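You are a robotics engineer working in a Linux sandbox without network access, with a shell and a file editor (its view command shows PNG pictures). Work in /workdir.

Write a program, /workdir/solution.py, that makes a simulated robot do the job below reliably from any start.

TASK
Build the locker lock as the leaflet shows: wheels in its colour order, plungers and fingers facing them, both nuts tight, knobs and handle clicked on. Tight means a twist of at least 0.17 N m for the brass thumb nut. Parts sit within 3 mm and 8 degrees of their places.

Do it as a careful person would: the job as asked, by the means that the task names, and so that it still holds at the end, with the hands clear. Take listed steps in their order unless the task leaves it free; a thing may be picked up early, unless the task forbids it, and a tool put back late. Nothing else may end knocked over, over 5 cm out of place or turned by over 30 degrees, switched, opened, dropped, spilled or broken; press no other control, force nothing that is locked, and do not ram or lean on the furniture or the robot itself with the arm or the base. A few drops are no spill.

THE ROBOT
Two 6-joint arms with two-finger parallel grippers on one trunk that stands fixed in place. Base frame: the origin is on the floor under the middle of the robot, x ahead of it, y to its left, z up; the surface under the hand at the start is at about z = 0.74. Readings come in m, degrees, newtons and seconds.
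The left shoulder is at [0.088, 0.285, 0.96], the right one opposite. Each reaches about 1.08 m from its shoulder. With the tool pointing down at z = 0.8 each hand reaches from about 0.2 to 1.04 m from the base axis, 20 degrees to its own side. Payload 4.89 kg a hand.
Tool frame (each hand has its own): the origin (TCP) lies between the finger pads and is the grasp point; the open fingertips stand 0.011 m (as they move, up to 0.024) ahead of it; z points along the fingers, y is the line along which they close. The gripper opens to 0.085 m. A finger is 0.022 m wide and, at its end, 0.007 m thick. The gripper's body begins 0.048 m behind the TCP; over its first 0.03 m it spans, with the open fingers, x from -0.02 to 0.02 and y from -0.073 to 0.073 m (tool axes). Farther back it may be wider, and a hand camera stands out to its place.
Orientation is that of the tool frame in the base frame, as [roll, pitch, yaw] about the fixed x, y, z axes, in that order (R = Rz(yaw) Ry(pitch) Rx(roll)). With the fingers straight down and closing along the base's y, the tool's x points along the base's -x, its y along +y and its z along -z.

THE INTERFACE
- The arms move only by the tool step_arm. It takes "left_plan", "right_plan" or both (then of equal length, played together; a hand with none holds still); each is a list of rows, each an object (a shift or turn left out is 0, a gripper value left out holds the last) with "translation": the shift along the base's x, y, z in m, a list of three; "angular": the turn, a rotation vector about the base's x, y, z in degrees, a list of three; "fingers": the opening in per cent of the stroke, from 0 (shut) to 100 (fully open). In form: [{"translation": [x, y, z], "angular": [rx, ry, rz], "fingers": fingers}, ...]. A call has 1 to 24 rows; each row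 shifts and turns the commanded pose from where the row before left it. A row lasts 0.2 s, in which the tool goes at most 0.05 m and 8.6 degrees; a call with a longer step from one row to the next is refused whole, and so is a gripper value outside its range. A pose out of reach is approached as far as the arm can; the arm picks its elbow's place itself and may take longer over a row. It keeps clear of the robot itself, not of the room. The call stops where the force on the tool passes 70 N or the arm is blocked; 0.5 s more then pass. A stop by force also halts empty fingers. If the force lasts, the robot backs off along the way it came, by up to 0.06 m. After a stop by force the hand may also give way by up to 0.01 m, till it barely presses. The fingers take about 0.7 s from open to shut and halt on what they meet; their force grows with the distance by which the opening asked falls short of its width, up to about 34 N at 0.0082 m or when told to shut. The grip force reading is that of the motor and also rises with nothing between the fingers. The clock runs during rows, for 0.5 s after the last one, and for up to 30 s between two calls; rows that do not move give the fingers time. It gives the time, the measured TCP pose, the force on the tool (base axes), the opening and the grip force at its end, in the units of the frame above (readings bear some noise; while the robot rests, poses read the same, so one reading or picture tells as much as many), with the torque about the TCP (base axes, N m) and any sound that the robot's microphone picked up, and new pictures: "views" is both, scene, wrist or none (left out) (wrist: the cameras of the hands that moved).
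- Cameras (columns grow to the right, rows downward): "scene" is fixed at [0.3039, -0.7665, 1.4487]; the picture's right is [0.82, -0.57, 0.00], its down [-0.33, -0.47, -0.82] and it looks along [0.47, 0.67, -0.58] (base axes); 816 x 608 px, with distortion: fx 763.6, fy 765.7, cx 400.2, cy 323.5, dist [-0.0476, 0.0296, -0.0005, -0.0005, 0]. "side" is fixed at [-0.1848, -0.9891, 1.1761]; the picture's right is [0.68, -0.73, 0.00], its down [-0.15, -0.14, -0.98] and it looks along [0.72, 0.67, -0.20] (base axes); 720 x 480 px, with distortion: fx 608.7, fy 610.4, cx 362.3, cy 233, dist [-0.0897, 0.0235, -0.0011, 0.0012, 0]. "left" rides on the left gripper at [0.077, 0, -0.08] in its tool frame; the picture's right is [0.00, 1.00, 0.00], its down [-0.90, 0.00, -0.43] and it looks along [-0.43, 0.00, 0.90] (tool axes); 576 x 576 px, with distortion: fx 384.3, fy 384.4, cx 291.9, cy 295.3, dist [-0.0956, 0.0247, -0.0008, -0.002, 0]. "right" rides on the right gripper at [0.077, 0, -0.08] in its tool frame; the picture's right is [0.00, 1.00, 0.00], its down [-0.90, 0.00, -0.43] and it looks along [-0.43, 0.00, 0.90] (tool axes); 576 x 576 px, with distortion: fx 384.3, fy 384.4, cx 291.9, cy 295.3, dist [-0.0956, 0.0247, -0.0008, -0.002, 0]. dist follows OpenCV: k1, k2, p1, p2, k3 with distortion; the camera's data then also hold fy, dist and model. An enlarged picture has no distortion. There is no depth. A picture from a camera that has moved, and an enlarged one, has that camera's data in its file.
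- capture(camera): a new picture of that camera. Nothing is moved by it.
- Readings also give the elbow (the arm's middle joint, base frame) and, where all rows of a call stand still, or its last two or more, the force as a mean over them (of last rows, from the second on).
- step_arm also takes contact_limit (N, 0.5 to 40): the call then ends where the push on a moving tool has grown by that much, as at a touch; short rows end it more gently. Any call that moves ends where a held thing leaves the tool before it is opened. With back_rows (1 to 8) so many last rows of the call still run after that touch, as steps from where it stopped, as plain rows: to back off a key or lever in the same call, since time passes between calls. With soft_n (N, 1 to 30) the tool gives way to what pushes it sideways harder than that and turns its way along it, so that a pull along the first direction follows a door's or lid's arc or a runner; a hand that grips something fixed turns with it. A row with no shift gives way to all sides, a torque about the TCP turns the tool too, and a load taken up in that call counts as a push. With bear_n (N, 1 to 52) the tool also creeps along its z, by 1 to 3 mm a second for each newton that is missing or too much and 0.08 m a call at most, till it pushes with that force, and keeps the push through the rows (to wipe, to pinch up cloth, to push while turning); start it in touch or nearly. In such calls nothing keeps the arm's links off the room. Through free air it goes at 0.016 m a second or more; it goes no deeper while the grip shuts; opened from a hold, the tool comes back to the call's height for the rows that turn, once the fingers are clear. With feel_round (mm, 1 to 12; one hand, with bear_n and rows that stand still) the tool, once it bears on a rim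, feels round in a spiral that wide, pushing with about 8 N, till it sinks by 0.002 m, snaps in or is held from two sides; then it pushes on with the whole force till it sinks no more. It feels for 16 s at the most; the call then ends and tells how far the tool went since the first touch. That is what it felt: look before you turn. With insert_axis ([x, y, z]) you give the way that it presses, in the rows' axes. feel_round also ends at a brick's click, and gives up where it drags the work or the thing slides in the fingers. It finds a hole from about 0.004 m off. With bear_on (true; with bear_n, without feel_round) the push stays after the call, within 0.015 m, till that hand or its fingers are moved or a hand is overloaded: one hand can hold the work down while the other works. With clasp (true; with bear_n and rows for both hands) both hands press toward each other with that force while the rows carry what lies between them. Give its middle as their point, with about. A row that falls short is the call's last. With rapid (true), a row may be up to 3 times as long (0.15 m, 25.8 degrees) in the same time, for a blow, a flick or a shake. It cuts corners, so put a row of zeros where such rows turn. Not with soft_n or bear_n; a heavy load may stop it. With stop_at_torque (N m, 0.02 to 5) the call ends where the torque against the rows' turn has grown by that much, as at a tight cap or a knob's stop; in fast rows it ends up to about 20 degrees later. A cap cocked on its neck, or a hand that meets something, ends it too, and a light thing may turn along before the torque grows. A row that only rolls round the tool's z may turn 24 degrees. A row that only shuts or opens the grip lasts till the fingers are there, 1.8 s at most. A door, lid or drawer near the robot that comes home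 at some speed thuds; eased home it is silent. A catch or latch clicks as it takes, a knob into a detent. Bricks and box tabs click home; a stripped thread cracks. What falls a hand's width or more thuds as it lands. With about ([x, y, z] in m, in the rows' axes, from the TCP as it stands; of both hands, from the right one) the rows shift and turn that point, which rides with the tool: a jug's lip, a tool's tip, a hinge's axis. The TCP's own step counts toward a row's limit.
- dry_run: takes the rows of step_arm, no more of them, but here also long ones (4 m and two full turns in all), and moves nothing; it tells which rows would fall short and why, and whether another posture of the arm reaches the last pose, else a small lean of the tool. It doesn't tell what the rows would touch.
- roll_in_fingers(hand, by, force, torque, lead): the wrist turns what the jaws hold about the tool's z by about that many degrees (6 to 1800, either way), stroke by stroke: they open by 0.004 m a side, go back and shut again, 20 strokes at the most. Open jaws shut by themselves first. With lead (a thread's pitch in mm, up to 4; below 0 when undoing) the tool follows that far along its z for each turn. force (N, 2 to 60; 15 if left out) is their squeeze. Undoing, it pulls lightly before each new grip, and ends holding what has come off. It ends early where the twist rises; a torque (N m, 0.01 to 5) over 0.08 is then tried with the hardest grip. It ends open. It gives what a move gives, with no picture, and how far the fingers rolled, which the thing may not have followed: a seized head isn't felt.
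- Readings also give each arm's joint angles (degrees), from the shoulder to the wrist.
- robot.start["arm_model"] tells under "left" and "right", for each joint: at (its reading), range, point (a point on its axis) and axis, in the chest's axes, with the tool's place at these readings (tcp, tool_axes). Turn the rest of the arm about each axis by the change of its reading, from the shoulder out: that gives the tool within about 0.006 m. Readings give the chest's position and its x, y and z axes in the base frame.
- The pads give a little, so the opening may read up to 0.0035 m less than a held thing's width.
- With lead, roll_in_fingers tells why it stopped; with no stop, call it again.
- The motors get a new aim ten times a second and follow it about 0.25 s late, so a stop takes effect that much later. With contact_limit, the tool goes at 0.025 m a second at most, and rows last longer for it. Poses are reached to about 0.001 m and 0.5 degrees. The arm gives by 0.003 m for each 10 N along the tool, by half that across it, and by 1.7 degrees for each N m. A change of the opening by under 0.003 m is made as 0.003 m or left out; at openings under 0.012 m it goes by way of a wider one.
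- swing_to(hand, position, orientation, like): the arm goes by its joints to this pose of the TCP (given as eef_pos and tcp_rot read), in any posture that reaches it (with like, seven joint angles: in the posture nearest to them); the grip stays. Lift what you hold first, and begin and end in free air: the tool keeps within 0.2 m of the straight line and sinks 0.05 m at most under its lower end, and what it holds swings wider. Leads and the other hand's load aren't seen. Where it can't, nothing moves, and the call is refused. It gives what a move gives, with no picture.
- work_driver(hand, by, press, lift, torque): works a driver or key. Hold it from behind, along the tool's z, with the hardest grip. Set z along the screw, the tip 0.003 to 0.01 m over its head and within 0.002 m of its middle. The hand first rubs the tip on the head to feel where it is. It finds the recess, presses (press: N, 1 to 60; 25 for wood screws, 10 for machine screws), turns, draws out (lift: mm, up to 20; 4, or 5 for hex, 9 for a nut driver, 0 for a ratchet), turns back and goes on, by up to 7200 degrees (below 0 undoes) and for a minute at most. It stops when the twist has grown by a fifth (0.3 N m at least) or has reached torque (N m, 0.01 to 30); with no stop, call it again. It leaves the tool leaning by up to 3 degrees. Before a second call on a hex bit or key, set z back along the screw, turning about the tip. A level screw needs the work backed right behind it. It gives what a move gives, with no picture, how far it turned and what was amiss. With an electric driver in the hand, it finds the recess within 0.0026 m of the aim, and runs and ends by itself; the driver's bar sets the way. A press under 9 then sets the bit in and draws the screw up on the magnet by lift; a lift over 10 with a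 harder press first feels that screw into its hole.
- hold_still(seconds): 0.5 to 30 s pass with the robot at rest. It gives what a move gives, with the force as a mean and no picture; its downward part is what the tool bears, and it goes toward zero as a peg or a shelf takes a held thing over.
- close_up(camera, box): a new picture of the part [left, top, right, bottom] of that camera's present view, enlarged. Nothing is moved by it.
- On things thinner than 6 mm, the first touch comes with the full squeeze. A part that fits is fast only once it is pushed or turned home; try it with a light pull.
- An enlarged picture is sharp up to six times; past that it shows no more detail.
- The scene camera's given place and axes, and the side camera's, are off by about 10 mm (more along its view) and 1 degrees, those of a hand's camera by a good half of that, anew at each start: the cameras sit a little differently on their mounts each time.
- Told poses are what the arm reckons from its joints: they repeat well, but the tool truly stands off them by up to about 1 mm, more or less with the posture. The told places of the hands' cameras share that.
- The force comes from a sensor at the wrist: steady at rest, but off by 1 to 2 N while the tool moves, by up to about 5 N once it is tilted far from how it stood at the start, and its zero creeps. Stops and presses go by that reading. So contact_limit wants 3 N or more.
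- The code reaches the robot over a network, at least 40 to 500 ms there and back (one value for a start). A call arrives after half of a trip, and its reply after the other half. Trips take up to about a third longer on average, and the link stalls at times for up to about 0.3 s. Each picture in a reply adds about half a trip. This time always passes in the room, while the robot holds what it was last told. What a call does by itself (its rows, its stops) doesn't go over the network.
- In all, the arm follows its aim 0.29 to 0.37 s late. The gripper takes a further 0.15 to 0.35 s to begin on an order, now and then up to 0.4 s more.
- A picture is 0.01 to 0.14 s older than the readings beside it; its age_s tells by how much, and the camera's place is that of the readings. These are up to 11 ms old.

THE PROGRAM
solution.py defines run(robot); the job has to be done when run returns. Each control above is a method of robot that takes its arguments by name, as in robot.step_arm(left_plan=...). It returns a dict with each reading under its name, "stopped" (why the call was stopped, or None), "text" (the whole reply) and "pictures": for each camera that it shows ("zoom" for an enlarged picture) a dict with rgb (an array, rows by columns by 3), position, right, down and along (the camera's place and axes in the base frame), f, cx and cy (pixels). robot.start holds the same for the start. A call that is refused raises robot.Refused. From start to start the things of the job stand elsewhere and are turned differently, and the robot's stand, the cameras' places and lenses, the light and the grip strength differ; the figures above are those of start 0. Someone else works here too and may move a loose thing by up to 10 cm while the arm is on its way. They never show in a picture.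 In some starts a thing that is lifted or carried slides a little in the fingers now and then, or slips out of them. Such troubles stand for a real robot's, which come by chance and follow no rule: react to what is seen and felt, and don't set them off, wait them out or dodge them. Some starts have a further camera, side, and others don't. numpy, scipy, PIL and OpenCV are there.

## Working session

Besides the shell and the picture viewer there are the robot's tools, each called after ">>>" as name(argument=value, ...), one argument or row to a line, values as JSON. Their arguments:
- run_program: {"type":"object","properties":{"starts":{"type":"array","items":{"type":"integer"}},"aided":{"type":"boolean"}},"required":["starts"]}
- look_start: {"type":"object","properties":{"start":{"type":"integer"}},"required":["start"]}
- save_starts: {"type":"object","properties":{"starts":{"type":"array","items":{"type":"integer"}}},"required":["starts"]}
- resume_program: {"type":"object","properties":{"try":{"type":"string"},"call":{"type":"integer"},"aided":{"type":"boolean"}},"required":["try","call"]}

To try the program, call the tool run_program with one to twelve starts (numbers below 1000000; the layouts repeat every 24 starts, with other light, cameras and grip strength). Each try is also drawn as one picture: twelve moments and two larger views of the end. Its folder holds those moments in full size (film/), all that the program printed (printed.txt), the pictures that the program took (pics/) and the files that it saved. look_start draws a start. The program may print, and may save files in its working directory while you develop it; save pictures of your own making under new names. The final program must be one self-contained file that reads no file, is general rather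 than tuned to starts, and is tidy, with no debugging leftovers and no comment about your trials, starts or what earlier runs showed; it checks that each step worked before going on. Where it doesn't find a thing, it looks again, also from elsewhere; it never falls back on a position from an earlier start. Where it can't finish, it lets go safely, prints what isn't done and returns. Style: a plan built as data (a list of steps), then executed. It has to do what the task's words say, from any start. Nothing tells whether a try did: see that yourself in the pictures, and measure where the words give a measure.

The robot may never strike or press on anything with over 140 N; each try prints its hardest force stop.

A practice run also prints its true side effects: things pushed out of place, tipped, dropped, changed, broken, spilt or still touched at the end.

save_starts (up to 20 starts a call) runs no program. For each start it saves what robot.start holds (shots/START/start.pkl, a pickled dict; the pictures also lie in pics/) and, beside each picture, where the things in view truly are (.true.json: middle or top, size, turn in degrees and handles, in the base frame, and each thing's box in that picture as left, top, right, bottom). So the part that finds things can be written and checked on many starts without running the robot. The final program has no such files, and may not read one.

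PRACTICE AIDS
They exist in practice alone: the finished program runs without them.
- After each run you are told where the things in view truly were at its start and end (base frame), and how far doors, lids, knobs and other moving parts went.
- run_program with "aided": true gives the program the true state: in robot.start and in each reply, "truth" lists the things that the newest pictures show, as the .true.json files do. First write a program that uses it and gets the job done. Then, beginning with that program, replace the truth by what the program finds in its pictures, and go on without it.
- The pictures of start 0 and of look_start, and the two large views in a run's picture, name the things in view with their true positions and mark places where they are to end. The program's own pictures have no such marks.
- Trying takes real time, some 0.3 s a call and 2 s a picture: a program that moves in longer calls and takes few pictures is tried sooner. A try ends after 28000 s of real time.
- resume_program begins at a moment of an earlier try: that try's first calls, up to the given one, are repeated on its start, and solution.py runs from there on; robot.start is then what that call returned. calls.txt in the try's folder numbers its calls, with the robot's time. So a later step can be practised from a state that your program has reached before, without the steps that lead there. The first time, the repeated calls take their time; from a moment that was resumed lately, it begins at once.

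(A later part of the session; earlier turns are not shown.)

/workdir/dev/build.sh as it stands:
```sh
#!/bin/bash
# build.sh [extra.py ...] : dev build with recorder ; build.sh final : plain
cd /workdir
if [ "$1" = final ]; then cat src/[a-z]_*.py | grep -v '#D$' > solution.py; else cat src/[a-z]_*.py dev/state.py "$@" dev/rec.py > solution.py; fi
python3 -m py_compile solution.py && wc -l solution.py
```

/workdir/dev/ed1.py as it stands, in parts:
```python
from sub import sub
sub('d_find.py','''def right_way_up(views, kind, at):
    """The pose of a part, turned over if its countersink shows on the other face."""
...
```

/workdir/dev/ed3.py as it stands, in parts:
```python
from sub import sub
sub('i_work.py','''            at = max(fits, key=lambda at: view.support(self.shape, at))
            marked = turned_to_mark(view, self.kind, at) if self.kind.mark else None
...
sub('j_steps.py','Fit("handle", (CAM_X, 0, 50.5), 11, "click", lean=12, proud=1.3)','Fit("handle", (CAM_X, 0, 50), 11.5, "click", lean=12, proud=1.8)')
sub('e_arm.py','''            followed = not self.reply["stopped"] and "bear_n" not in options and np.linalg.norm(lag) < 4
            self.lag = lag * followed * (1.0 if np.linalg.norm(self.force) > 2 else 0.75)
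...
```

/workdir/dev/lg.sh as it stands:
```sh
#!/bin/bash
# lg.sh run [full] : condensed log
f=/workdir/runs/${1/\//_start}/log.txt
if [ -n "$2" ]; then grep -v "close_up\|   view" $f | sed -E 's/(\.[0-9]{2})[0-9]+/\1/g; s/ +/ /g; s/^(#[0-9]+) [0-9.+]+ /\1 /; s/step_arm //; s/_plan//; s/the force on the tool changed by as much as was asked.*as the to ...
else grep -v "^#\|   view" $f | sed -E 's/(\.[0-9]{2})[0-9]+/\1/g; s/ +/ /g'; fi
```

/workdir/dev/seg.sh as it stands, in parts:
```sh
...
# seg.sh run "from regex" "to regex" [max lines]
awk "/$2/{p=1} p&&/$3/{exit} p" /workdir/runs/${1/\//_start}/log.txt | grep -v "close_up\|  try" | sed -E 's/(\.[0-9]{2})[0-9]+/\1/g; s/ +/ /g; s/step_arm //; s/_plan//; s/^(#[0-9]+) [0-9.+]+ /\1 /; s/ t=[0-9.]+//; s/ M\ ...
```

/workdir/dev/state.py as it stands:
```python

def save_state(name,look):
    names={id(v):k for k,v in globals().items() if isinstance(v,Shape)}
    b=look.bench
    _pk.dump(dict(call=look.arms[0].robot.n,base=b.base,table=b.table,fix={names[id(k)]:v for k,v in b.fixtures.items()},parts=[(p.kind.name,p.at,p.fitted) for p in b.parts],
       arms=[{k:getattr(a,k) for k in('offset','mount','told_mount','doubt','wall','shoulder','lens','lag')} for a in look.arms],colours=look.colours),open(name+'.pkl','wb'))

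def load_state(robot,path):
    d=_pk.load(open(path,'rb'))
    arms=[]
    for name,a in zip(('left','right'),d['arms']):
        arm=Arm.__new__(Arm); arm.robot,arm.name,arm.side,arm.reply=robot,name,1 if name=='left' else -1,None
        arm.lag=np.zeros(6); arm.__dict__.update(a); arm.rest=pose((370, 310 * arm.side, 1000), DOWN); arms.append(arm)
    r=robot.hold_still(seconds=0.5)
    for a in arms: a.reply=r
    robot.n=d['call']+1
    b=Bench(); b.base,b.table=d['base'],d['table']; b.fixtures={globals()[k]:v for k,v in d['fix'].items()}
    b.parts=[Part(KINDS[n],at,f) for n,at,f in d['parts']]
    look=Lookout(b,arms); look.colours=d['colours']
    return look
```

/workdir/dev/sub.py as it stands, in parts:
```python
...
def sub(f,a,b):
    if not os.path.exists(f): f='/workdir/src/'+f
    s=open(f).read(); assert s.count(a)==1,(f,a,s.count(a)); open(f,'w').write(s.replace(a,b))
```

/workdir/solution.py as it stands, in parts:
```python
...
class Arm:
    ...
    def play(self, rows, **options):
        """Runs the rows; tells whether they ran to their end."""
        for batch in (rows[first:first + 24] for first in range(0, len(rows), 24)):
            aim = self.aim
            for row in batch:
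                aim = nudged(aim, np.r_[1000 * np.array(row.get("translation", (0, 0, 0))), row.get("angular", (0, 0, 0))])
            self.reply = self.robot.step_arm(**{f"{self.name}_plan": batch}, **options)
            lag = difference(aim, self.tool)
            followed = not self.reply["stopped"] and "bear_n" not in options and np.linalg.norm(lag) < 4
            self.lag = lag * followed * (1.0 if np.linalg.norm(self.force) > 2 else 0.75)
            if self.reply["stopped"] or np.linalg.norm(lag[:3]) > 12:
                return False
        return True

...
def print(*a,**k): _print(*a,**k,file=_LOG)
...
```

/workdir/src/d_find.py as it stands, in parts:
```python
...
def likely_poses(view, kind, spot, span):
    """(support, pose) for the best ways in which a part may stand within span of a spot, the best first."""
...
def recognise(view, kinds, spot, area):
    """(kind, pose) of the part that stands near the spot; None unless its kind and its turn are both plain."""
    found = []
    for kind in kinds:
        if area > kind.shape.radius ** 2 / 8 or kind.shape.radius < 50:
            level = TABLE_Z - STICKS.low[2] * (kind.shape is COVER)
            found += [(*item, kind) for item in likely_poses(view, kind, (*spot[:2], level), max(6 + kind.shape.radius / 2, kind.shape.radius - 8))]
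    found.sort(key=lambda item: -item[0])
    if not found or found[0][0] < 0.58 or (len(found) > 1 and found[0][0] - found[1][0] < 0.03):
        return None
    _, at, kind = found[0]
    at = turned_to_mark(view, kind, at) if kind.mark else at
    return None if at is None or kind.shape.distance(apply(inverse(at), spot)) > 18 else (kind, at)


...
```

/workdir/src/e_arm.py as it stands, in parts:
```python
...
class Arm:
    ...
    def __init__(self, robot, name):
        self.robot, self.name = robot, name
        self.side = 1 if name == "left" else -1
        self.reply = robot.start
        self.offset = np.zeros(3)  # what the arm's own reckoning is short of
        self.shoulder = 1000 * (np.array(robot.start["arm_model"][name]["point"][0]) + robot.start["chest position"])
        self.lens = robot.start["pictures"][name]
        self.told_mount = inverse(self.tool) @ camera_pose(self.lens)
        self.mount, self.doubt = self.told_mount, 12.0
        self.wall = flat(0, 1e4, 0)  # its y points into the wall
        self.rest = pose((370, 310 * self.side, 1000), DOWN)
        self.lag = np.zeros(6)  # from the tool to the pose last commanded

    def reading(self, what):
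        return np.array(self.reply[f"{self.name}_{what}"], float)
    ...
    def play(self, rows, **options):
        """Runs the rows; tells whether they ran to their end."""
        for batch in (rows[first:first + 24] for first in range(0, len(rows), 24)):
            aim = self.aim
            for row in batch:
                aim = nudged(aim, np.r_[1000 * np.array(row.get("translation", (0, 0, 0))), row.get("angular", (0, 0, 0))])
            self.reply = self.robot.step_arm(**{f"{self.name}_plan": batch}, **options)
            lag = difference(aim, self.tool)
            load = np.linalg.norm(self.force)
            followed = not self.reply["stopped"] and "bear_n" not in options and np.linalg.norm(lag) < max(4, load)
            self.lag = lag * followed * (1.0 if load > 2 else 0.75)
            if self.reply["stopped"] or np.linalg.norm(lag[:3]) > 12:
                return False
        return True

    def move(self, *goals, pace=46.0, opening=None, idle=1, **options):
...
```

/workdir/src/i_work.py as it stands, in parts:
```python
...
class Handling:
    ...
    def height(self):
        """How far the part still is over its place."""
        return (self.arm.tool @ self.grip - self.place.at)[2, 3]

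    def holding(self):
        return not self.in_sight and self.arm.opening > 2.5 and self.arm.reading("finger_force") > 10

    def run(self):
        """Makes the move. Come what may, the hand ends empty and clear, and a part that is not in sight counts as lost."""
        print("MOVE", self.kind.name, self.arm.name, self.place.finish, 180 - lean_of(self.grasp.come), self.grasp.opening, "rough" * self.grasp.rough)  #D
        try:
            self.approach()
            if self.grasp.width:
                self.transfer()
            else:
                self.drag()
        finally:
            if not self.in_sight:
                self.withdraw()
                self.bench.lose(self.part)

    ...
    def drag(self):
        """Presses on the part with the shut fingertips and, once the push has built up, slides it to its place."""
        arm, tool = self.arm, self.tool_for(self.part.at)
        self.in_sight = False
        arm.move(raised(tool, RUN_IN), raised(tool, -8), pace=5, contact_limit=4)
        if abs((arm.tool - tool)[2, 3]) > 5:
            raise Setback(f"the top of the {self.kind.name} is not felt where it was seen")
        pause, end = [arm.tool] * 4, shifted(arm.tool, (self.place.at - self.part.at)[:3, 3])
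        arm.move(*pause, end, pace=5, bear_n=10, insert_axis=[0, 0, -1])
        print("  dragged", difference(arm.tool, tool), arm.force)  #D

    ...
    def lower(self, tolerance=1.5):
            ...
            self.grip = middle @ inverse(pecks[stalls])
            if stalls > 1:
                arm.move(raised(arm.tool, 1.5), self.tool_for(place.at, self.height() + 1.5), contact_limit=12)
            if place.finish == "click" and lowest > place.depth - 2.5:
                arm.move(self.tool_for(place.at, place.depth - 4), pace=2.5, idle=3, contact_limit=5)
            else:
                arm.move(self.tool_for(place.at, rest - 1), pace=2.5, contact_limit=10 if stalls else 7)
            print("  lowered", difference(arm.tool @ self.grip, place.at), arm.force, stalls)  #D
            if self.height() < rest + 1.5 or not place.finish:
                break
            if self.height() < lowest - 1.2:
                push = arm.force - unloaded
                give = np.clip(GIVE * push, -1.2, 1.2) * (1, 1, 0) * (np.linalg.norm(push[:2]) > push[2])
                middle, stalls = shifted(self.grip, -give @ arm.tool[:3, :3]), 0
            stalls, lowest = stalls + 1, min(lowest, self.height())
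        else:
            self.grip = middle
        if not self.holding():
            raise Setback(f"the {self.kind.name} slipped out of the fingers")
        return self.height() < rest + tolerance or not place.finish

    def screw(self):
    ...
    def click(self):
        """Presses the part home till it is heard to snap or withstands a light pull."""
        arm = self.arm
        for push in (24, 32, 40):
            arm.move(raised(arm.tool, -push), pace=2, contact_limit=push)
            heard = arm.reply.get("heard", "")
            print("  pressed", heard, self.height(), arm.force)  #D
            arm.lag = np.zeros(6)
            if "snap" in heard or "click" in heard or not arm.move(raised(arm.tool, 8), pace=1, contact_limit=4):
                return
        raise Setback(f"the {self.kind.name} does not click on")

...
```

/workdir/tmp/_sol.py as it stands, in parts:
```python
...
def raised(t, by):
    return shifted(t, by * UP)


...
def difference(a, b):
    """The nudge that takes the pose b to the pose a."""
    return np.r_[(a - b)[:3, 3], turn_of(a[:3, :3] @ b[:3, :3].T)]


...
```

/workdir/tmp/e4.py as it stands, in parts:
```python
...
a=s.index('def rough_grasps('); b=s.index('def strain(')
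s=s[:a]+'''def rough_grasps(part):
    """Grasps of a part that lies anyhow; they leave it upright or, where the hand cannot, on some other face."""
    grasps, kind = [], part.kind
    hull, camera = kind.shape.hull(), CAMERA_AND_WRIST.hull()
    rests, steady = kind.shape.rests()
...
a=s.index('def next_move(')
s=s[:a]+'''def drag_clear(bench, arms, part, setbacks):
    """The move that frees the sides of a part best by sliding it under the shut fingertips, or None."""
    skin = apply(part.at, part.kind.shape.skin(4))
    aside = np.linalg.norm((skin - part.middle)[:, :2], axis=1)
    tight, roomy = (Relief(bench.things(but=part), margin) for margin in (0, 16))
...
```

```bash
cd /workdir; dev/lg.sh 026/123 | awk '/^MOVE/{if(n>8)print b; b=""; n=0} {b=b"\n"$0} /lowered/{n++}' | grep -v "try\|ring" | cut -c1-110 | head -30;  dev/lg.sh 026/126 | awk '/^MOVE/{if(n>5)print b; b=""; n=0} {b=b"\n"$0} /lowered/{n++}' | cut -c1-110 | head -20; grep -h "screwed True" runs/026*/log.txt | awk '{print $3}' | sort | uniq -c; grep -h "roll_in_fingers" runs/026_start12[01]/log.txt | sed 's/.*M\[/M[/' | cut -c1-260 | tail -4
```

```text
 taken 16.1 0.96 [-0.13 0.17 0. 0. 0. 0.23] False
 held 16.1 0.96 0.57
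 slid 0.96 [-0.8 -0.08 0. -0. 0. -0.84]
 base [-0.11 -0.06] 0.84
 aimed [ 0.04 0.29 7.53 0.11 -0.02 0.12]
 lowered [-0.66 0.09 1.83 0.11 -0.02 0.12] [-0.3 0.3 1.6] 0
 lowered [-0.68 0.1 1.84 0.11 0.18 0.02] [-4.3 0.9 6.3] 1
 lowered [-1.48 0.09 1.84 0.11 0.18 0.02] [-5.4 1.2 6.2] 2
 lowered [-1.02 -0.47 1.93 0.1 0.08 -0.15] [-5.5 1. 7.1] 3
 lowered [-1.03 -0.3 1.73 -0.18 0.09 -0. ] [-5.2 1.1 5.7] 4
 lowered [-0.02 -0.17 1.73 -0.19 0.07 0.12] [-1.3 0.8 6.2] 5
 lowered [-0.73 0.13 1.84 -0.19 0.27 0.02] [-4.8 1.2 6.2] 6
 lowered [-0.73 -0.63 1.84 -0.29 0.27 0.02] [-4.7 -1.7 6.3] 7
 lowered [-0.79 -0.26 2.13 -0.1 0.06 -1. ] [-6.8 0.7 7.2] 8
 lowered [-0.23 -0.42 2.93 -0.17 0.11 1.14] [-3.6 0.4 8. ] 9
 lowered [-0.19 0.8 1.44 0.31 0.07 -1.18] [-7.4 0.3 12.8] 10
 left [-0.03 -0.17 0. 0. 0. -1.17] 0.93

MOVE click spring left seat 18.0 26.0 
 confirm click spring 0.92 [-0.43 -0.07 0. 0. 0. 1.05] False
 taken 16.40 0.89 [ 0.2 -0.14 0. 0. 0. 0.73] False
 held 16.0 0.89 0.97
 base [ 0.44 -0.43] 0.81
 aimed [ 0.46 -0.63 8.06 -0.08 -0. -0.03]
 lowered [-0. -0.23 4.95 -0.08 0.1 -0.03] [ 0.7 -0.5 0. ] 0
 lowered [-0.13 -0.13 4.78 -0.08 -0.2 -0.03] [ 0.7 -0.4 -0.3] 1
 lowered [ 0.55 -0.27 6.1 0.01 -0.5 0.1 ] [ 1.2 -0.6 0.5] 2
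 lowered [-0.26 -0.08 5.26 0.2 0.01 -0.02] [ 0.8 -1.2 0.3] 3
 lowered [-0.79 0.3 4.85 -0.06 0.2 -0.06] [ 1.5 -1.3 0.5] 4
 lowered [ 0.22 0.14 0.07 0.2 -0.11 -0.04] [ 2. -1.1 2.2] 5
 left [-0.49 -0.16 0. -0. 0. -0.05] 0.95
     19 0.0
      4 0.5
      1 1.0
M[-0.14, -0.22, -0.05] w35.1/0.0 fingers rolled: 243.0 | strokes: 4 | stopped: the twist at the wrist rose to the torque asked for
M[-0.13, -0.1, 0.0] w36.4/0.1 fingers rolled: 1050.0 | strokes: 7
M[0.06, -0.24, 0.0] w35.1/0.1 fingers rolled: 900.0 | strokes: 6
M[-0.04, -0.14, -0.01] w35.6/0.0 fingers rolled: 199.0 | strokes: 4 | stopped: the twist at the wrist rose to the torque asked for
```

```bash
cd /workdir; grep -l crack runs/*/log.txt | head; grep -ho "heard: [a-z ,]*" runs/026*/log.txt | sort | uniq -c; cat src/a_geom.py; dev/build.sh final; python3 - <<'E'
import ast,re,collections
src=open('/workdir/solution.py').read()
t=ast.parse(src)
words=collections.Counter(re.findall(r'[A-Za-z_]\w*',re.sub(r'""".*?"""','',src,flags=re.S)))
for n in ast.walk(t):
    names=[]
    if isinstance(n,(ast.FunctionDef,ast.ClassDef)): names=[n.name]
    elif isinstance(n,ast.Name) and isinstance(n.ctx,ast.Store): names=[n.id]
    elif isinstance(n,ast.alias): names=[n.asname or n.name]
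    elif isinstance(n,ast.Attribute) and isinstance(n.ctx,ast.Store): names=[n.attr]
    for x in names:
        if words[x]<2: print('unused',x)
for f in ast.walk(t):
    if isinstance(f,ast.FunctionDef):
        st={n.id for n in ast.walk(f) if isinstance(n,ast.Name) and isinstance(n.ctx,ast.Store)}|{a.arg for a in f.args.args}
        ld={n.id for n in ast.walk(f) if isinstance(n,ast.Name) and isinstance(n.ctx,ast.Load)}
        if st-ld-{'_','self'}: print(f.name,st-ld-{'_','self'})
print(max(map(len,src.split('\n'))), src.count('print('))
E
```

```text
      4 heard: pop
     52 heard: snap 
"""Builds the locker lock from its loose parts, with the two hand cameras and the wrist force sensors.

Lengths are in millimetres and angles in degrees; metres appear only where the robot is spoken to.
"""
import functools
import itertools
from dataclasses import dataclass, replace

import cv2
import numpy as np
from scipy import ndimage
from scipy.spatial import ConvexHull
from scipy.spatial.transform import Rotation

TABLE_Z = 740.0
UP = np.array([0.0, 0.0, 1.0])


# ---------------------------------------------------------------- poses

def turn(rotvec):
    return cv2.Rodrigues(np.radians(np.asarray(rotvec, float)))[0]


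def turn_of(rotation):
    return Rotation.from_matrix(rotation[:3, :3]).as_rotvec(degrees=True)


def pose(position=(0, 0, 0), rotation=None):
    out = np.eye(4)
    out[:3, 3] = position
    if rotation is not None:
        out[:3, :3] = rotation
    return out


def flat(x, y, z, yaw=0.0):
    return pose((x, y, z), turn((0, 0, yaw)))


def inverse(t):
    return pose(-t[:3, :3].T @ t[:3, 3], t[:3, :3].T)


def apply(t, points):
    return np.asarray(points, float) @ t[:3, :3].T + t[:3, 3]


def shifted(t, by):
    return pose(by) @ t


def raised(t, by):
    return shifted(t, by * UP)


def nudged(t, x):
    """The pose t, shifted by x[:3] and turned about its own origin by x[3:], both in the outer axes."""
    return pose(t[:3, 3] + x[:3], turn(x[3:6]) @ t[:3, :3])


def difference(a, b):
    """The nudge that takes the pose b to the pose a."""
    return np.r_[(a - b)[:3, 3], turn_of(a[:3, :3] @ b[:3, :3].T)]


def yaw_of(t):
    return np.degrees(np.arctan2(t[1, 0] - t[0, 1], t[0, 0] + t[1, 1]))


def lean_of(t):
    return np.degrees(np.arccos(np.clip(t[..., 2, 2], -1, 1)))


def wrap(angle):
    return (angle + 180.0) % 360.0 - 180.0


def heading(angle):
    angle = np.radians(angle)
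    return np.stack([np.cos(angle), np.sin(angle), np.zeros_like(angle)], -1)


def bearing(v):
    return np.degrees(np.arctan2(v[..., 1], v[..., 0]))


def every(step, first=0.0):
    return tuple(np.arange(first, 360, step))


def either_way(*values):
    return tuple(sorted({k * value for value in values for k in (-1, 1)}))


def apart(a, b):
    """Level distance between two poses."""
    return np.linalg.norm(a[:2, 3] - b[:2, 3])


# ---------------------------------------------------------------- shapes

def corners(low, high):
    return np.array(list(itertools.product(*zip(low, high))))


def circle(x, y, z, r, step):
    a = np.linspace(0, 2 * np.pi, max(12, int(2 * np.pi * r / step)), endpoint=False)
    c, s = np.cos(a), np.sin(a)
    return np.column_stack([x + r * c, y + r * s, z + 0 * a, -s, c, 0 * a])


def segment(a, b, step):
    a, b = np.asarray(a, float), np.asarray(b, float)
    length = np.linalg.norm(b - a)
    n = max(1, int(min(length, 8 * np.sqrt(length)) / step))
    t = (np.arange(n)[:, None] + 0.5) / n
    return np.hstack([a + t * (b - a), np.tile((b - a) / length, (n, 1))])


def around(shape, at, margin):
    return apply(at, corners(shape.low - margin, shape.high + margin))


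class Lathe:
    """A round solid about an upright axis; its profile lists (radius, height) from the foot up."""

    def __init__(self, profile, x=0.0, y=0.0):
        self.r, self.z = np.array(profile, float).T
        self.x, self.y = x, y
        self.low = np.array([x - self.r.max(), y - self.r.max(), self.z[0]])
        self.high = np.array([x + self.r.max(), y + self.r.max(), self.z[-1]])

    def distance(self, p):
        out = np.hypot(p[..., 0] - self.x, p[..., 1] - self.y) - np.interp(p[..., 2], self.z, self.r)
        return np.maximum(out, np.maximum(self.z[0] - p[..., 2], p[..., 2] - self.z[-1]))

    def hull(self, margin=0.0):
        rings = zip(self.r + margin, self.z + np.linspace(-margin, margin, len(self.z)))
        return np.vstack([circle(self.x, self.y, z, r, r / 4)[:, :3] for r, z in rings])

    def edges(self, eye, step):
        out = [circle(self.x, self.y, z, r, step) for r, z in zip(self.r, self.z)]
        away, towards = np.hypot(eye[0] - self.x, eye[1] - self.y), bearing(eye[:2] - (self.x, self.y))
        for r0, r1, z0, z1 in zip(self.r, self.r[1:], self.z, self.z[1:]):
            cos = (r0 + (r1 - r0) * (eye[2] - z0) / (z1 - z0)) / max(away, 1e-6)
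            if abs(cos) < 1 and z1 - z0 > 1.5:
                for side in (-1, 1):
                    d = heading(towards + side * np.degrees(np.arccos(cos)))
                    out.append(segment(r0 * d + (self.x, self.y, z0), r1 * d + (self.x, self.y, z1), step))
        return out


class Rod:
    """A round solid that points along -y at the height z; its profile lists (radius, -y)."""

    def __init__(self, profile, z):
        self.lathe, self.at = Lathe(profile), pose((0, 0, z), turn((90, 0, 0)))
        self.low, self.high = np.sort(apply(self.at, [self.lathe.low, self.lathe.high]), axis=0)

    def distance(self, p):
        return self.lathe.distance(apply(inverse(self.at), p))

    def hull(self, margin=0.0):
        return apply(self.at, self.lathe.hull(margin))

    def edges(self, eye, step):
        flanks = self.lathe.edges(apply(inverse(self.at), eye), step / 2)[len(self.lathe.r):]
        return [np.hstack([apply(self.at, e[:, :3]), e[:, 3:] @ self.at[:3, :3].T]) for e in flanks]


class Block:
    """A box along the axes, given by its three spans."""

    def __init__(self, xs, ys, zs):
        self.low, self.high = np.sort(np.array([xs, ys, zs], float), axis=1).T

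    def distance(self, p):
        return np.maximum(self.low - p, p - self.high).max(-1)

    def hull(self, margin=0.0):
        return corners(self.low - margin, self.high + margin)

    def edges(self, eye, step):
        ends = self.hull()
        return [segment(ends[i], ends[i | bit], step) for i in range(8) for bit in (1, 2, 4) if not i & bit]


class Shape:
    """Solids, with the round holes (x, y, z, radius) and straight lines that show on them."""

    def __init__(self, solids, holes=(), lines=()):
        self.solids, self.holes, self.lines = solids, holes, lines
        ends = np.vstack([(s.low, s.high) for s in solids] + list(lines))
        self.low, self.high = ends.min(0), ends.max(0)
        self.middle = (self.low + self.high) / 2
        self.radius = np.linalg.norm(self.high - self.low) / 2

    def distance(self, p):
        return np.min([s.distance(p) for s in self.solids], axis=0)

    def hull(self, margin=0.0):
        return np.vstack([s.hull(margin) for s in self.solids])

    def edges(self, eye, step):
        """Rows of (point, direction) along every edge, hidden or not."""
        out = [e for s in self.solids for e in s.edges(eye, step)]
        return np.vstack(out + [circle(*h, step) for h in self.holes] + [segment(a, b, step) for a, b in self.lines])

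    @functools.lru_cache
    def skin(self, step):
        """Points on the surface, about a step apart."""
        out = [self.hull()]
        for s in self.solids:
            ticks = [np.linspace(a, b, int((b - a) / step) + 2) for a, b in zip(s.low, s.high)]
            points = np.stack(np.meshgrid(*ticks), -1).reshape(-1, 3)
            out.append(points[np.abs(s.distance(points) + 0.25 * step) < 0.26 * step])
        return np.vstack(out)

    @functools.lru_cache
    def rests(self):
        """The turns that lay the shape on a face on which it stays, and how far it may be tipped from each."""
        hull, found = self.hull() - self.skin(2).mean(0), []
        for up in np.unique(-ConvexHull(hull).equations[:, :3].round(5), axis=0):
            rest = pose(rotation=turn(np.degrees(np.arccos(up[2])) * heading(bearing(up) - 90)))
            points = apply(rest, hull)
            foot = points[points[:, 2] < points[:, 2].min() + 0.1]
            steady = np.degrees(np.arctan2((foot @ heading(every(5)).T).max(0).min(), -foot[0, 2]))
            if steady > 2.5:
                found.append((rest, steady))
        return tuple(map(np.array, zip(*found)))

    def hides(self, points, eye, margin=-0.05):
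        """Which of the points lie behind this shape, as seen from the eye."""
        rays = eye - points
        rays /= np.linalg.norm(rays, axis=1, keepdims=True)
        slope = 1 / np.where(np.abs(rays) < 1e-9, 1e-9, rays)
        hidden = np.zeros(len(points), bool)
        for s in self.solids:
            a, b = (s.low - margin - points) * slope, (s.high + margin - points) * slope
            near, far = np.maximum(np.minimum(a, b).max(1), 0), np.maximum(a, b).min(1)
            hit = np.flatnonzero((near < far) & ~hidden)
            if len(hit) and not isinstance(s, Block):
                along = np.linspace(near[hit], far[hit], 16).T[..., None]
                hit = hit[s.distance(points[hit, None] + along * rays[hit, None]).min(1) < margin]
            hidden[hit] = True
        return hidden
2105 solution.py
edges {'eye'}
148 1
```

```bash
cd /workdir; for f in runs/026*/log.txt; do grep -H -B5 -A4 "heard: pop" $f | grep -v "close_up\|view " | sed -E 's/runs.026_start//; s/.log.txt//; s/(\.[0-9]{2})[0-9]+/\1/g; s/ +/ /g; s/(#[0-9]+) [0-9.+]+ /\1 /; s/step_arm //; s/_plan//; s/the force on the tool changed by as much as was asked.*as the tool got/touch/' | tr -d "'," | cut -c1-190; done; grep -c "heard: pop" runs/0*/log.txt | grep -v ":0" | tr '\n' ' '; awk 'length>135{print FILENAME": "length": "$0}' solution.py | cut -c1-110
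```

```text
125-#644 {right: 4 contact_limit: 10} t=1746.5 [849.7 -61.9 835.6] [-179.8 0.4 -179.2] F[1.8 -1.8 5.7] M[-0.02 -0.05 0.02] w12.0/34.8 
125- lowered [ 1.23 -0.35 4.23 -0.11 -0.42 -0.02] [ 1.8 -1.8 5.7] 2
125-#645 {right: 3 contact_limit: 12} t=1747.9 [850.1 -61.9 835.6] [-179.7 0.0 -177.5] F[1.0 -3.7 2.2] M[-0.03 -0.1 -0.36] w12.0/35.0 
125-#646 {right: 4 contact_limit: 10} t=1749.6 [850.2 -61.8 835.6] [-179.7 -0.1 -177.6] F[1.2 -1.2 0.0] M[0.11 0.03 -0.08] w12.0/35.0 stopped in row 4 (right hand): touch
125- lowered [ 0.48 -0.34 4.22 -0.22 0.07 -0.87] [ 1.2 -1.2 0. ] 3
125:#647 {right: 3 contact_limit: 12} t=1751.0 [850.6 -61.8 837.3] [-179.9 -0.1 178.7] F[-0.1 -0.8 -0.8] M[0.11 -0.07 -0.01] w12.0/34.5 heard: pop
125-#648 {right: 4 contact_limit: 10} t=1752.5 [850.3 -61.4 836.1] [-179.9 0.1 178.4] F[0.7 -1.6 7.8] M[0.08 -0.06 0.01] w12.0/34.8 
125- lowered [ 0.71 0.23 4.72 -0.02 -0.11 0.04] [ 0.7 -1.6 7.8] 4
125-#649 {right: 3 contact_limit: 12} t=1753.9 [850.3 -61.7 836.2] [-180.0 0.0 -179.4] F[0.4 1.0 4.9] M[0.07 -0.05 0.01] w12.0/34.9 
125-#650 {right: 4 contact_limit: 10} t=1755.5 [850.4 -61.8 835.5] [-179.9 -0.2 -179.4] F[-0.2 -0.5 -0.5] M[0.07 -0.03 0.0] w12.0/34.9 heard: snap | stopped in row 4 (right hand): touch
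--
125-#652 {right: 4 contact_limit: 10} t=1758.5 [850.7 -61.4 835.2] [-179.5 -0.1 -179.4] F[0.4 -3.9 3.5] M[-0.1 0.05 0.02] w12.0/34.5 
125- lowered [ 0.97 -0.97 3.83 -0.42 0.08 -0.21] [ 0.4 -3.9 3.5] 6
125-#653 {right: 3 contact_limit: 12} t=1759.8 [850.3 -62.1 835.6] [179.9 0.0 -179.3] F[0.2 -0.1 -2.1] M[0.15 -0.04 0.03] w12.0/35.3 
125-#654 {right: 4 contact_limit: 10} t=1761.4 [850.5 -62.0 835.3] [179.9 0.0 -179.3] F[-1.0 -0.4 5.9] M[0.06 0.08 0.03] w12.0/35.3 
125- lowered [ 0.84 0.66 3.92 0.18 -0.01 -0.11] [-1. -0.4 5.9] 7
125:#655 {right: 3 contact_limit: 12} t=1762.8 [849.8 -61.5 836.4] [-179.8 0.2 -173.5] F[0.7 -0.8 -0.1] M[0.02 -0.08 0.02] w12.0/35.1 heard: pop
125-#656 {right: 4 contact_limit: 10} t=1764.4 [850.0 -61.6 836.1] [-179.9 0.2 -173.5] F[-1.2 -0.8 8.5] M[-0.02 -0.01 0.02] w12.0/34.4 
125- lowered [ 0.5 -0. 4.72 0. -0.22 0.01] [-1.2 -0.8 8.5] 8
125-#657 {right: 4 contact_limit: 12} t=1766.0 [849.9 -61.7 836.2] [-179.9 0.2 175.2] F[1.3 -1.4 4.7] M[0.02 -0.09 0.01] w12.0/34.3 
125-#658 {right: 4 contact_limit: 10} t=1767.7 [850.0 -61.9 835.4] [-179.9 0.2 175.2] F[0.6 -0.9 -0.8] M[0.03 -0.06 0.01] w12.0/35.2 heard: snap | stopped in row 4 (right hand): touch
125- lowered [ 0.48 -0.25 4.02 -0.04 -0.21 0.06] [ 0.6 -0.9 -0.8] 9
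125:#659 {right: 3 contact_limit: 12} t=1769.0 [850.3 -60.8 837.6] [-179.7 0.1 -179.4] F[1.9 -3.8 -1.1] M[-0.11 -0.13 0.0] w12.0/34.3 heard: pop
125-#660 {right: 4 contact_limit: 10} t=1770.6 [850.4 -60.7 836.2] [-179.8 0.0 -179.4] F[0.7 -3.9 4.3] M[-0.11 0.02 0.0] w12.0/34.8 
125- lowered [ 1.64 -0.71 4.82 -0.12 -0.02 -0.21] [ 0.7 -3.9 4.3] 10
125-#661 {right: 3 contact_limit: 12} t=1772.0 [849.4 -61.3 836.3] [179.9 0.8 -178.8] F[6.0 -2.3 3.4] M[-0.01 -0.25 0.02] w12.0/34.6 
125-#662 {right: 4 contact_limit: 10} t=1773.8 [849.5 -61.3 836.4] [-180.0 1.0 -178.8] F[0.7 -0.9 1.0] M[0.03 -0.05 0.0] w12.0/34.8 stopped in row 4 (right hand): touch
--
125- lowered [ 0.2 -0.49 4.73 -0.02 0.18 0.19] [-1.8 -1.2 7.7] 14
125-#669 {right: 3 contact_limit: 12} t=1784.2 [851.1 -60.9 836.0] [-179.5 0.4 -179.5] F[0.0 -2.6 6.8] M[-0.03 -0.04 0.03] w12.0/35.3 
125-#670 {right: 4 contact_limit: 10} t=1785.8 [850.6 -61.1 835.4] [-179.5 0.3 -179.5] F[-0.7 0.4 0.7] M[0.06 -0.05 0.01] w12.0/35.0 heard: snap | stopped in row 4 (right hand): touch
125- lowered [ 0.25 -1.32 4.03 -0.42 -0.32 -0.32] [-0.7 0.4 0.7] 15
125-#671 {right: 3 contact_limit: 15} t=1787.2 [850.8 -61.0 846.7] [-179.3 0.1 -179.6] F[-1.0 -1.6 -7.5] M[0.06 0.09 0.0] w12.0/35.0 
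125:#672 {right: 6} t=1789.9 [850.0 -62.0 880.2] [180.0 0.3 -179.2] F[-0.4 -0.3 -1.0] M[0.06 -0.12 -0.02] w12.0/34.9 heard: pop
125- held 12.0 0.70 0.57
125- slid 0.85 [ 0.1 0.24 -3.82 -0.17 0.12 1.55]
runs/021_start49/log.txt:1 runs/026_start125/log.txt:4 solution.py: 148:             found += [(*item, kind) for item in likely_poses(view, kind, (*spot[:2], level),
```

```bash
cd /workdir/dev; grep -ho "heard: [^|]*" ../runs/*/log.txt | sort | uniq -c; cat > ed4.py <<'E'
from sub import sub
sub('e_arm.py','''        self.lag = np.zeros(6)  # from the tool to the pose last commanded
''','''        self.lag = np.zeros(6)  # from the tool to the pose last commanded
        self.sounds = ""  # what has been heard during its moves
''')
sub('e_arm.py','''            lag = difference(aim, self.tool)
            load = np.linalg.norm(self.force)
''','''            self.sounds += str(self.reply.get("heard") or "")
            lag, load = difference(aim, self.tool), np.linalg.norm(self.force)
''')
sub('i_work.py','''    def run(self):
''','''    def snapped(self):
        """Whether the part has been heard to snap on, and not to pop off since."""
        return self.place.finish == "click" and self.arm.sounds.rfind("snap") > self.arm.sounds.rfind("pop")

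    def run(self):
''')
sub('i_work.py','''        self.in_sight = False
        if not arm.move(*(arm.drawn_in''','''        self.in_sight, arm.sounds = False, ""
        if not arm.move(*(arm.drawn_in''')
sub('i_work.py','''            if self.height() < rest + 1.5 or not place.finish:
''','''            if self.height() < rest + 1.5 or self.snapped() or not place.finish:
''')
sub('i_work.py','''        return self.height() < rest + tolerance or not place.finish
''','''        return self.height() < rest + tolerance or self.snapped() or not place.finish
''')
sub('i_work.py','''            heard = arm.reply.get("heard", "")
            print("  pressed", heard, self.height(), arm.force)  #D
            arm.lag = np.zeros(6)
            if "snap" in heard or "click" in heard or not arm.move(raised(arm.tool, 8), pace=1, contact_limit=4):
                return
''','''            print("  pressed", arm.sounds, self.height(), arm.force)  #D
            arm.lag = np.zeros(6)
            if self.snapped():
                return
            arm.sounds = ""
            if not arm.move(raised(arm.tool, 8), pace=1, contact_limit=4) and self.holding() and "pop" not in arm.sounds:
                return
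''')
sub('d_find.py','''            found += [(*item, kind) for item in likely_poses(view, kind, (*spot[:2], level), max(6 + kind.shape.radius / 2, kind.shape.radius - 8))]
''','''            span = max(6 + kind.shape.radius / 2, kind.shape.radius - 8)
            found += [(*item, kind) for item in likely_poses(view, kind, (*spot[:2], level), span)]
''')
E
python3 ed4.py; sed -i 's/arm.lag=np.zeros(6); arm.__dict__/arm.lag=np.zeros(6); arm.sounds=""; arm.__dict__/' state.py; cd ..; f=runs/026_start127/log.txt; tac $f | grep -m1 -B6 -A3 "  pressed" | tac | grep -v "close_up\|view " | sed -E 's/(\.[0-9]{2})[0-9]+/\1/g; s/ +/ /g; s/^(#[0-9]+) [0-9.+]+ /\1 /; s/step_arm //; s/_plan//; s/the force on the tool changed by as much as was asked.*as the tool got/touch/' | tr -d "'," | cut -c1-190; grep "^#671\|^#670" runs/026_start125/log.txt | cut -c1-150
```

```text
      5 heard: pop
      6 heard: snap
    214 heard: snap 
      1 heard: thud
#489 {right: 2 contact_limit: 7} t=1334.8 [851.8 -111.8 829.4] [180.0 0.1 179.0] F[2.2 -1.1 -2.9] M[0.01 -0.14 0.15] w12.0/24.5 
 lowered [ 0.66 -0.56 -2.18 0.11 -0.08 0.37] [ 2.2 -1.1 -2.9] 0
#490 {right: 15 contact_limit: 24} t=1337.5 [852.2 -111.7 829.0] [-179.9 0.3 178.9] F[-1.1 -1.0 2.7] M[0.0 -0.07 0.01] w12.0/25.1 stopped in row 10 (right hand): touch
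 pressed -2.57 [-1.1 -1. 2.7]
#491 {right: 9 contact_limit: 4} t=1339.2 [851.8 -111.8 829.2] [-179.9 0.3 179.0] F[0.8 -0.5 0.2] M[-0.05 0.01 0.05] w12.0/25.1 stopped in row 5 (right hand): touch
#492 {right: 1} t=1340.4 [851.8 -111.8 829.1] [-179.9 0.3 179.0] F[0.1 -0.1 0.2] M[-0.05 -0.11 0.05] w12.0/24.7 
#493 {right: 1} t=1341.9 [851.3 -110.4 829.7] [-179.9 0.3 179.0] F[-0.3 -0.1 0.1] M[0.0 -0.06 0.0] w18.1/0.1 
#494 {right: 6} t=1344.0 [851.3 -111.0 894.5] [-179.9 0.3 179.0] F[-0.2 0.1 0.1] M[-0.01 -0.05 -0.05] w18.1/0.0 
#670 3764+2.7 step_arm {'right_plan': 4, 'contact_limit': 10} t=1785.8 [850.6, -61.1, 835.4] [-179.5, 0.3, -179.5] F[-0.7, 0.4, 0.7] M[0.06, -0.05, 0.
#671 3767+2.6 step_arm {'right_plan': 3, 'contact_limit': 15} t=1787.2 [850.8, -61.0, 846.7] [-179.3, 0.1, -179.6] F[-1.0, -1.6, -7.5] M[0.06, 0.09, 0
```

```bash
cd /workdir; ls; cat dev/build.sh; wc -l src/*.py
```

```text
__pycache__
dev
pics
runs
shots
solution.py
src
start0
tmp
#!/bin/bash
# build.sh [extra.py ...] : dev build with recorder ; build.sh final : plain
cd /workdir
if [ "$1" = final ]; then cat src/[a-z]_*.py | grep -v '#D$' > solution.py; else cat src/[a-z]_*.py dev/state.py "$@" dev/rec.py > solution.py; fi
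python3 -m py_compile solution.py && wc -l solution.py
   247 src/a_geom.py
   169 src/b_parts.py
   247 src/c_vision.py
   209 src/d_find.py
   161 src/e_arm.py
    90 src/f_bench.py
   277 src/g_plan.py
   301 src/h_survey.py
   273 src/i_work.py
   164 src/j_steps.py
  2138 total
```

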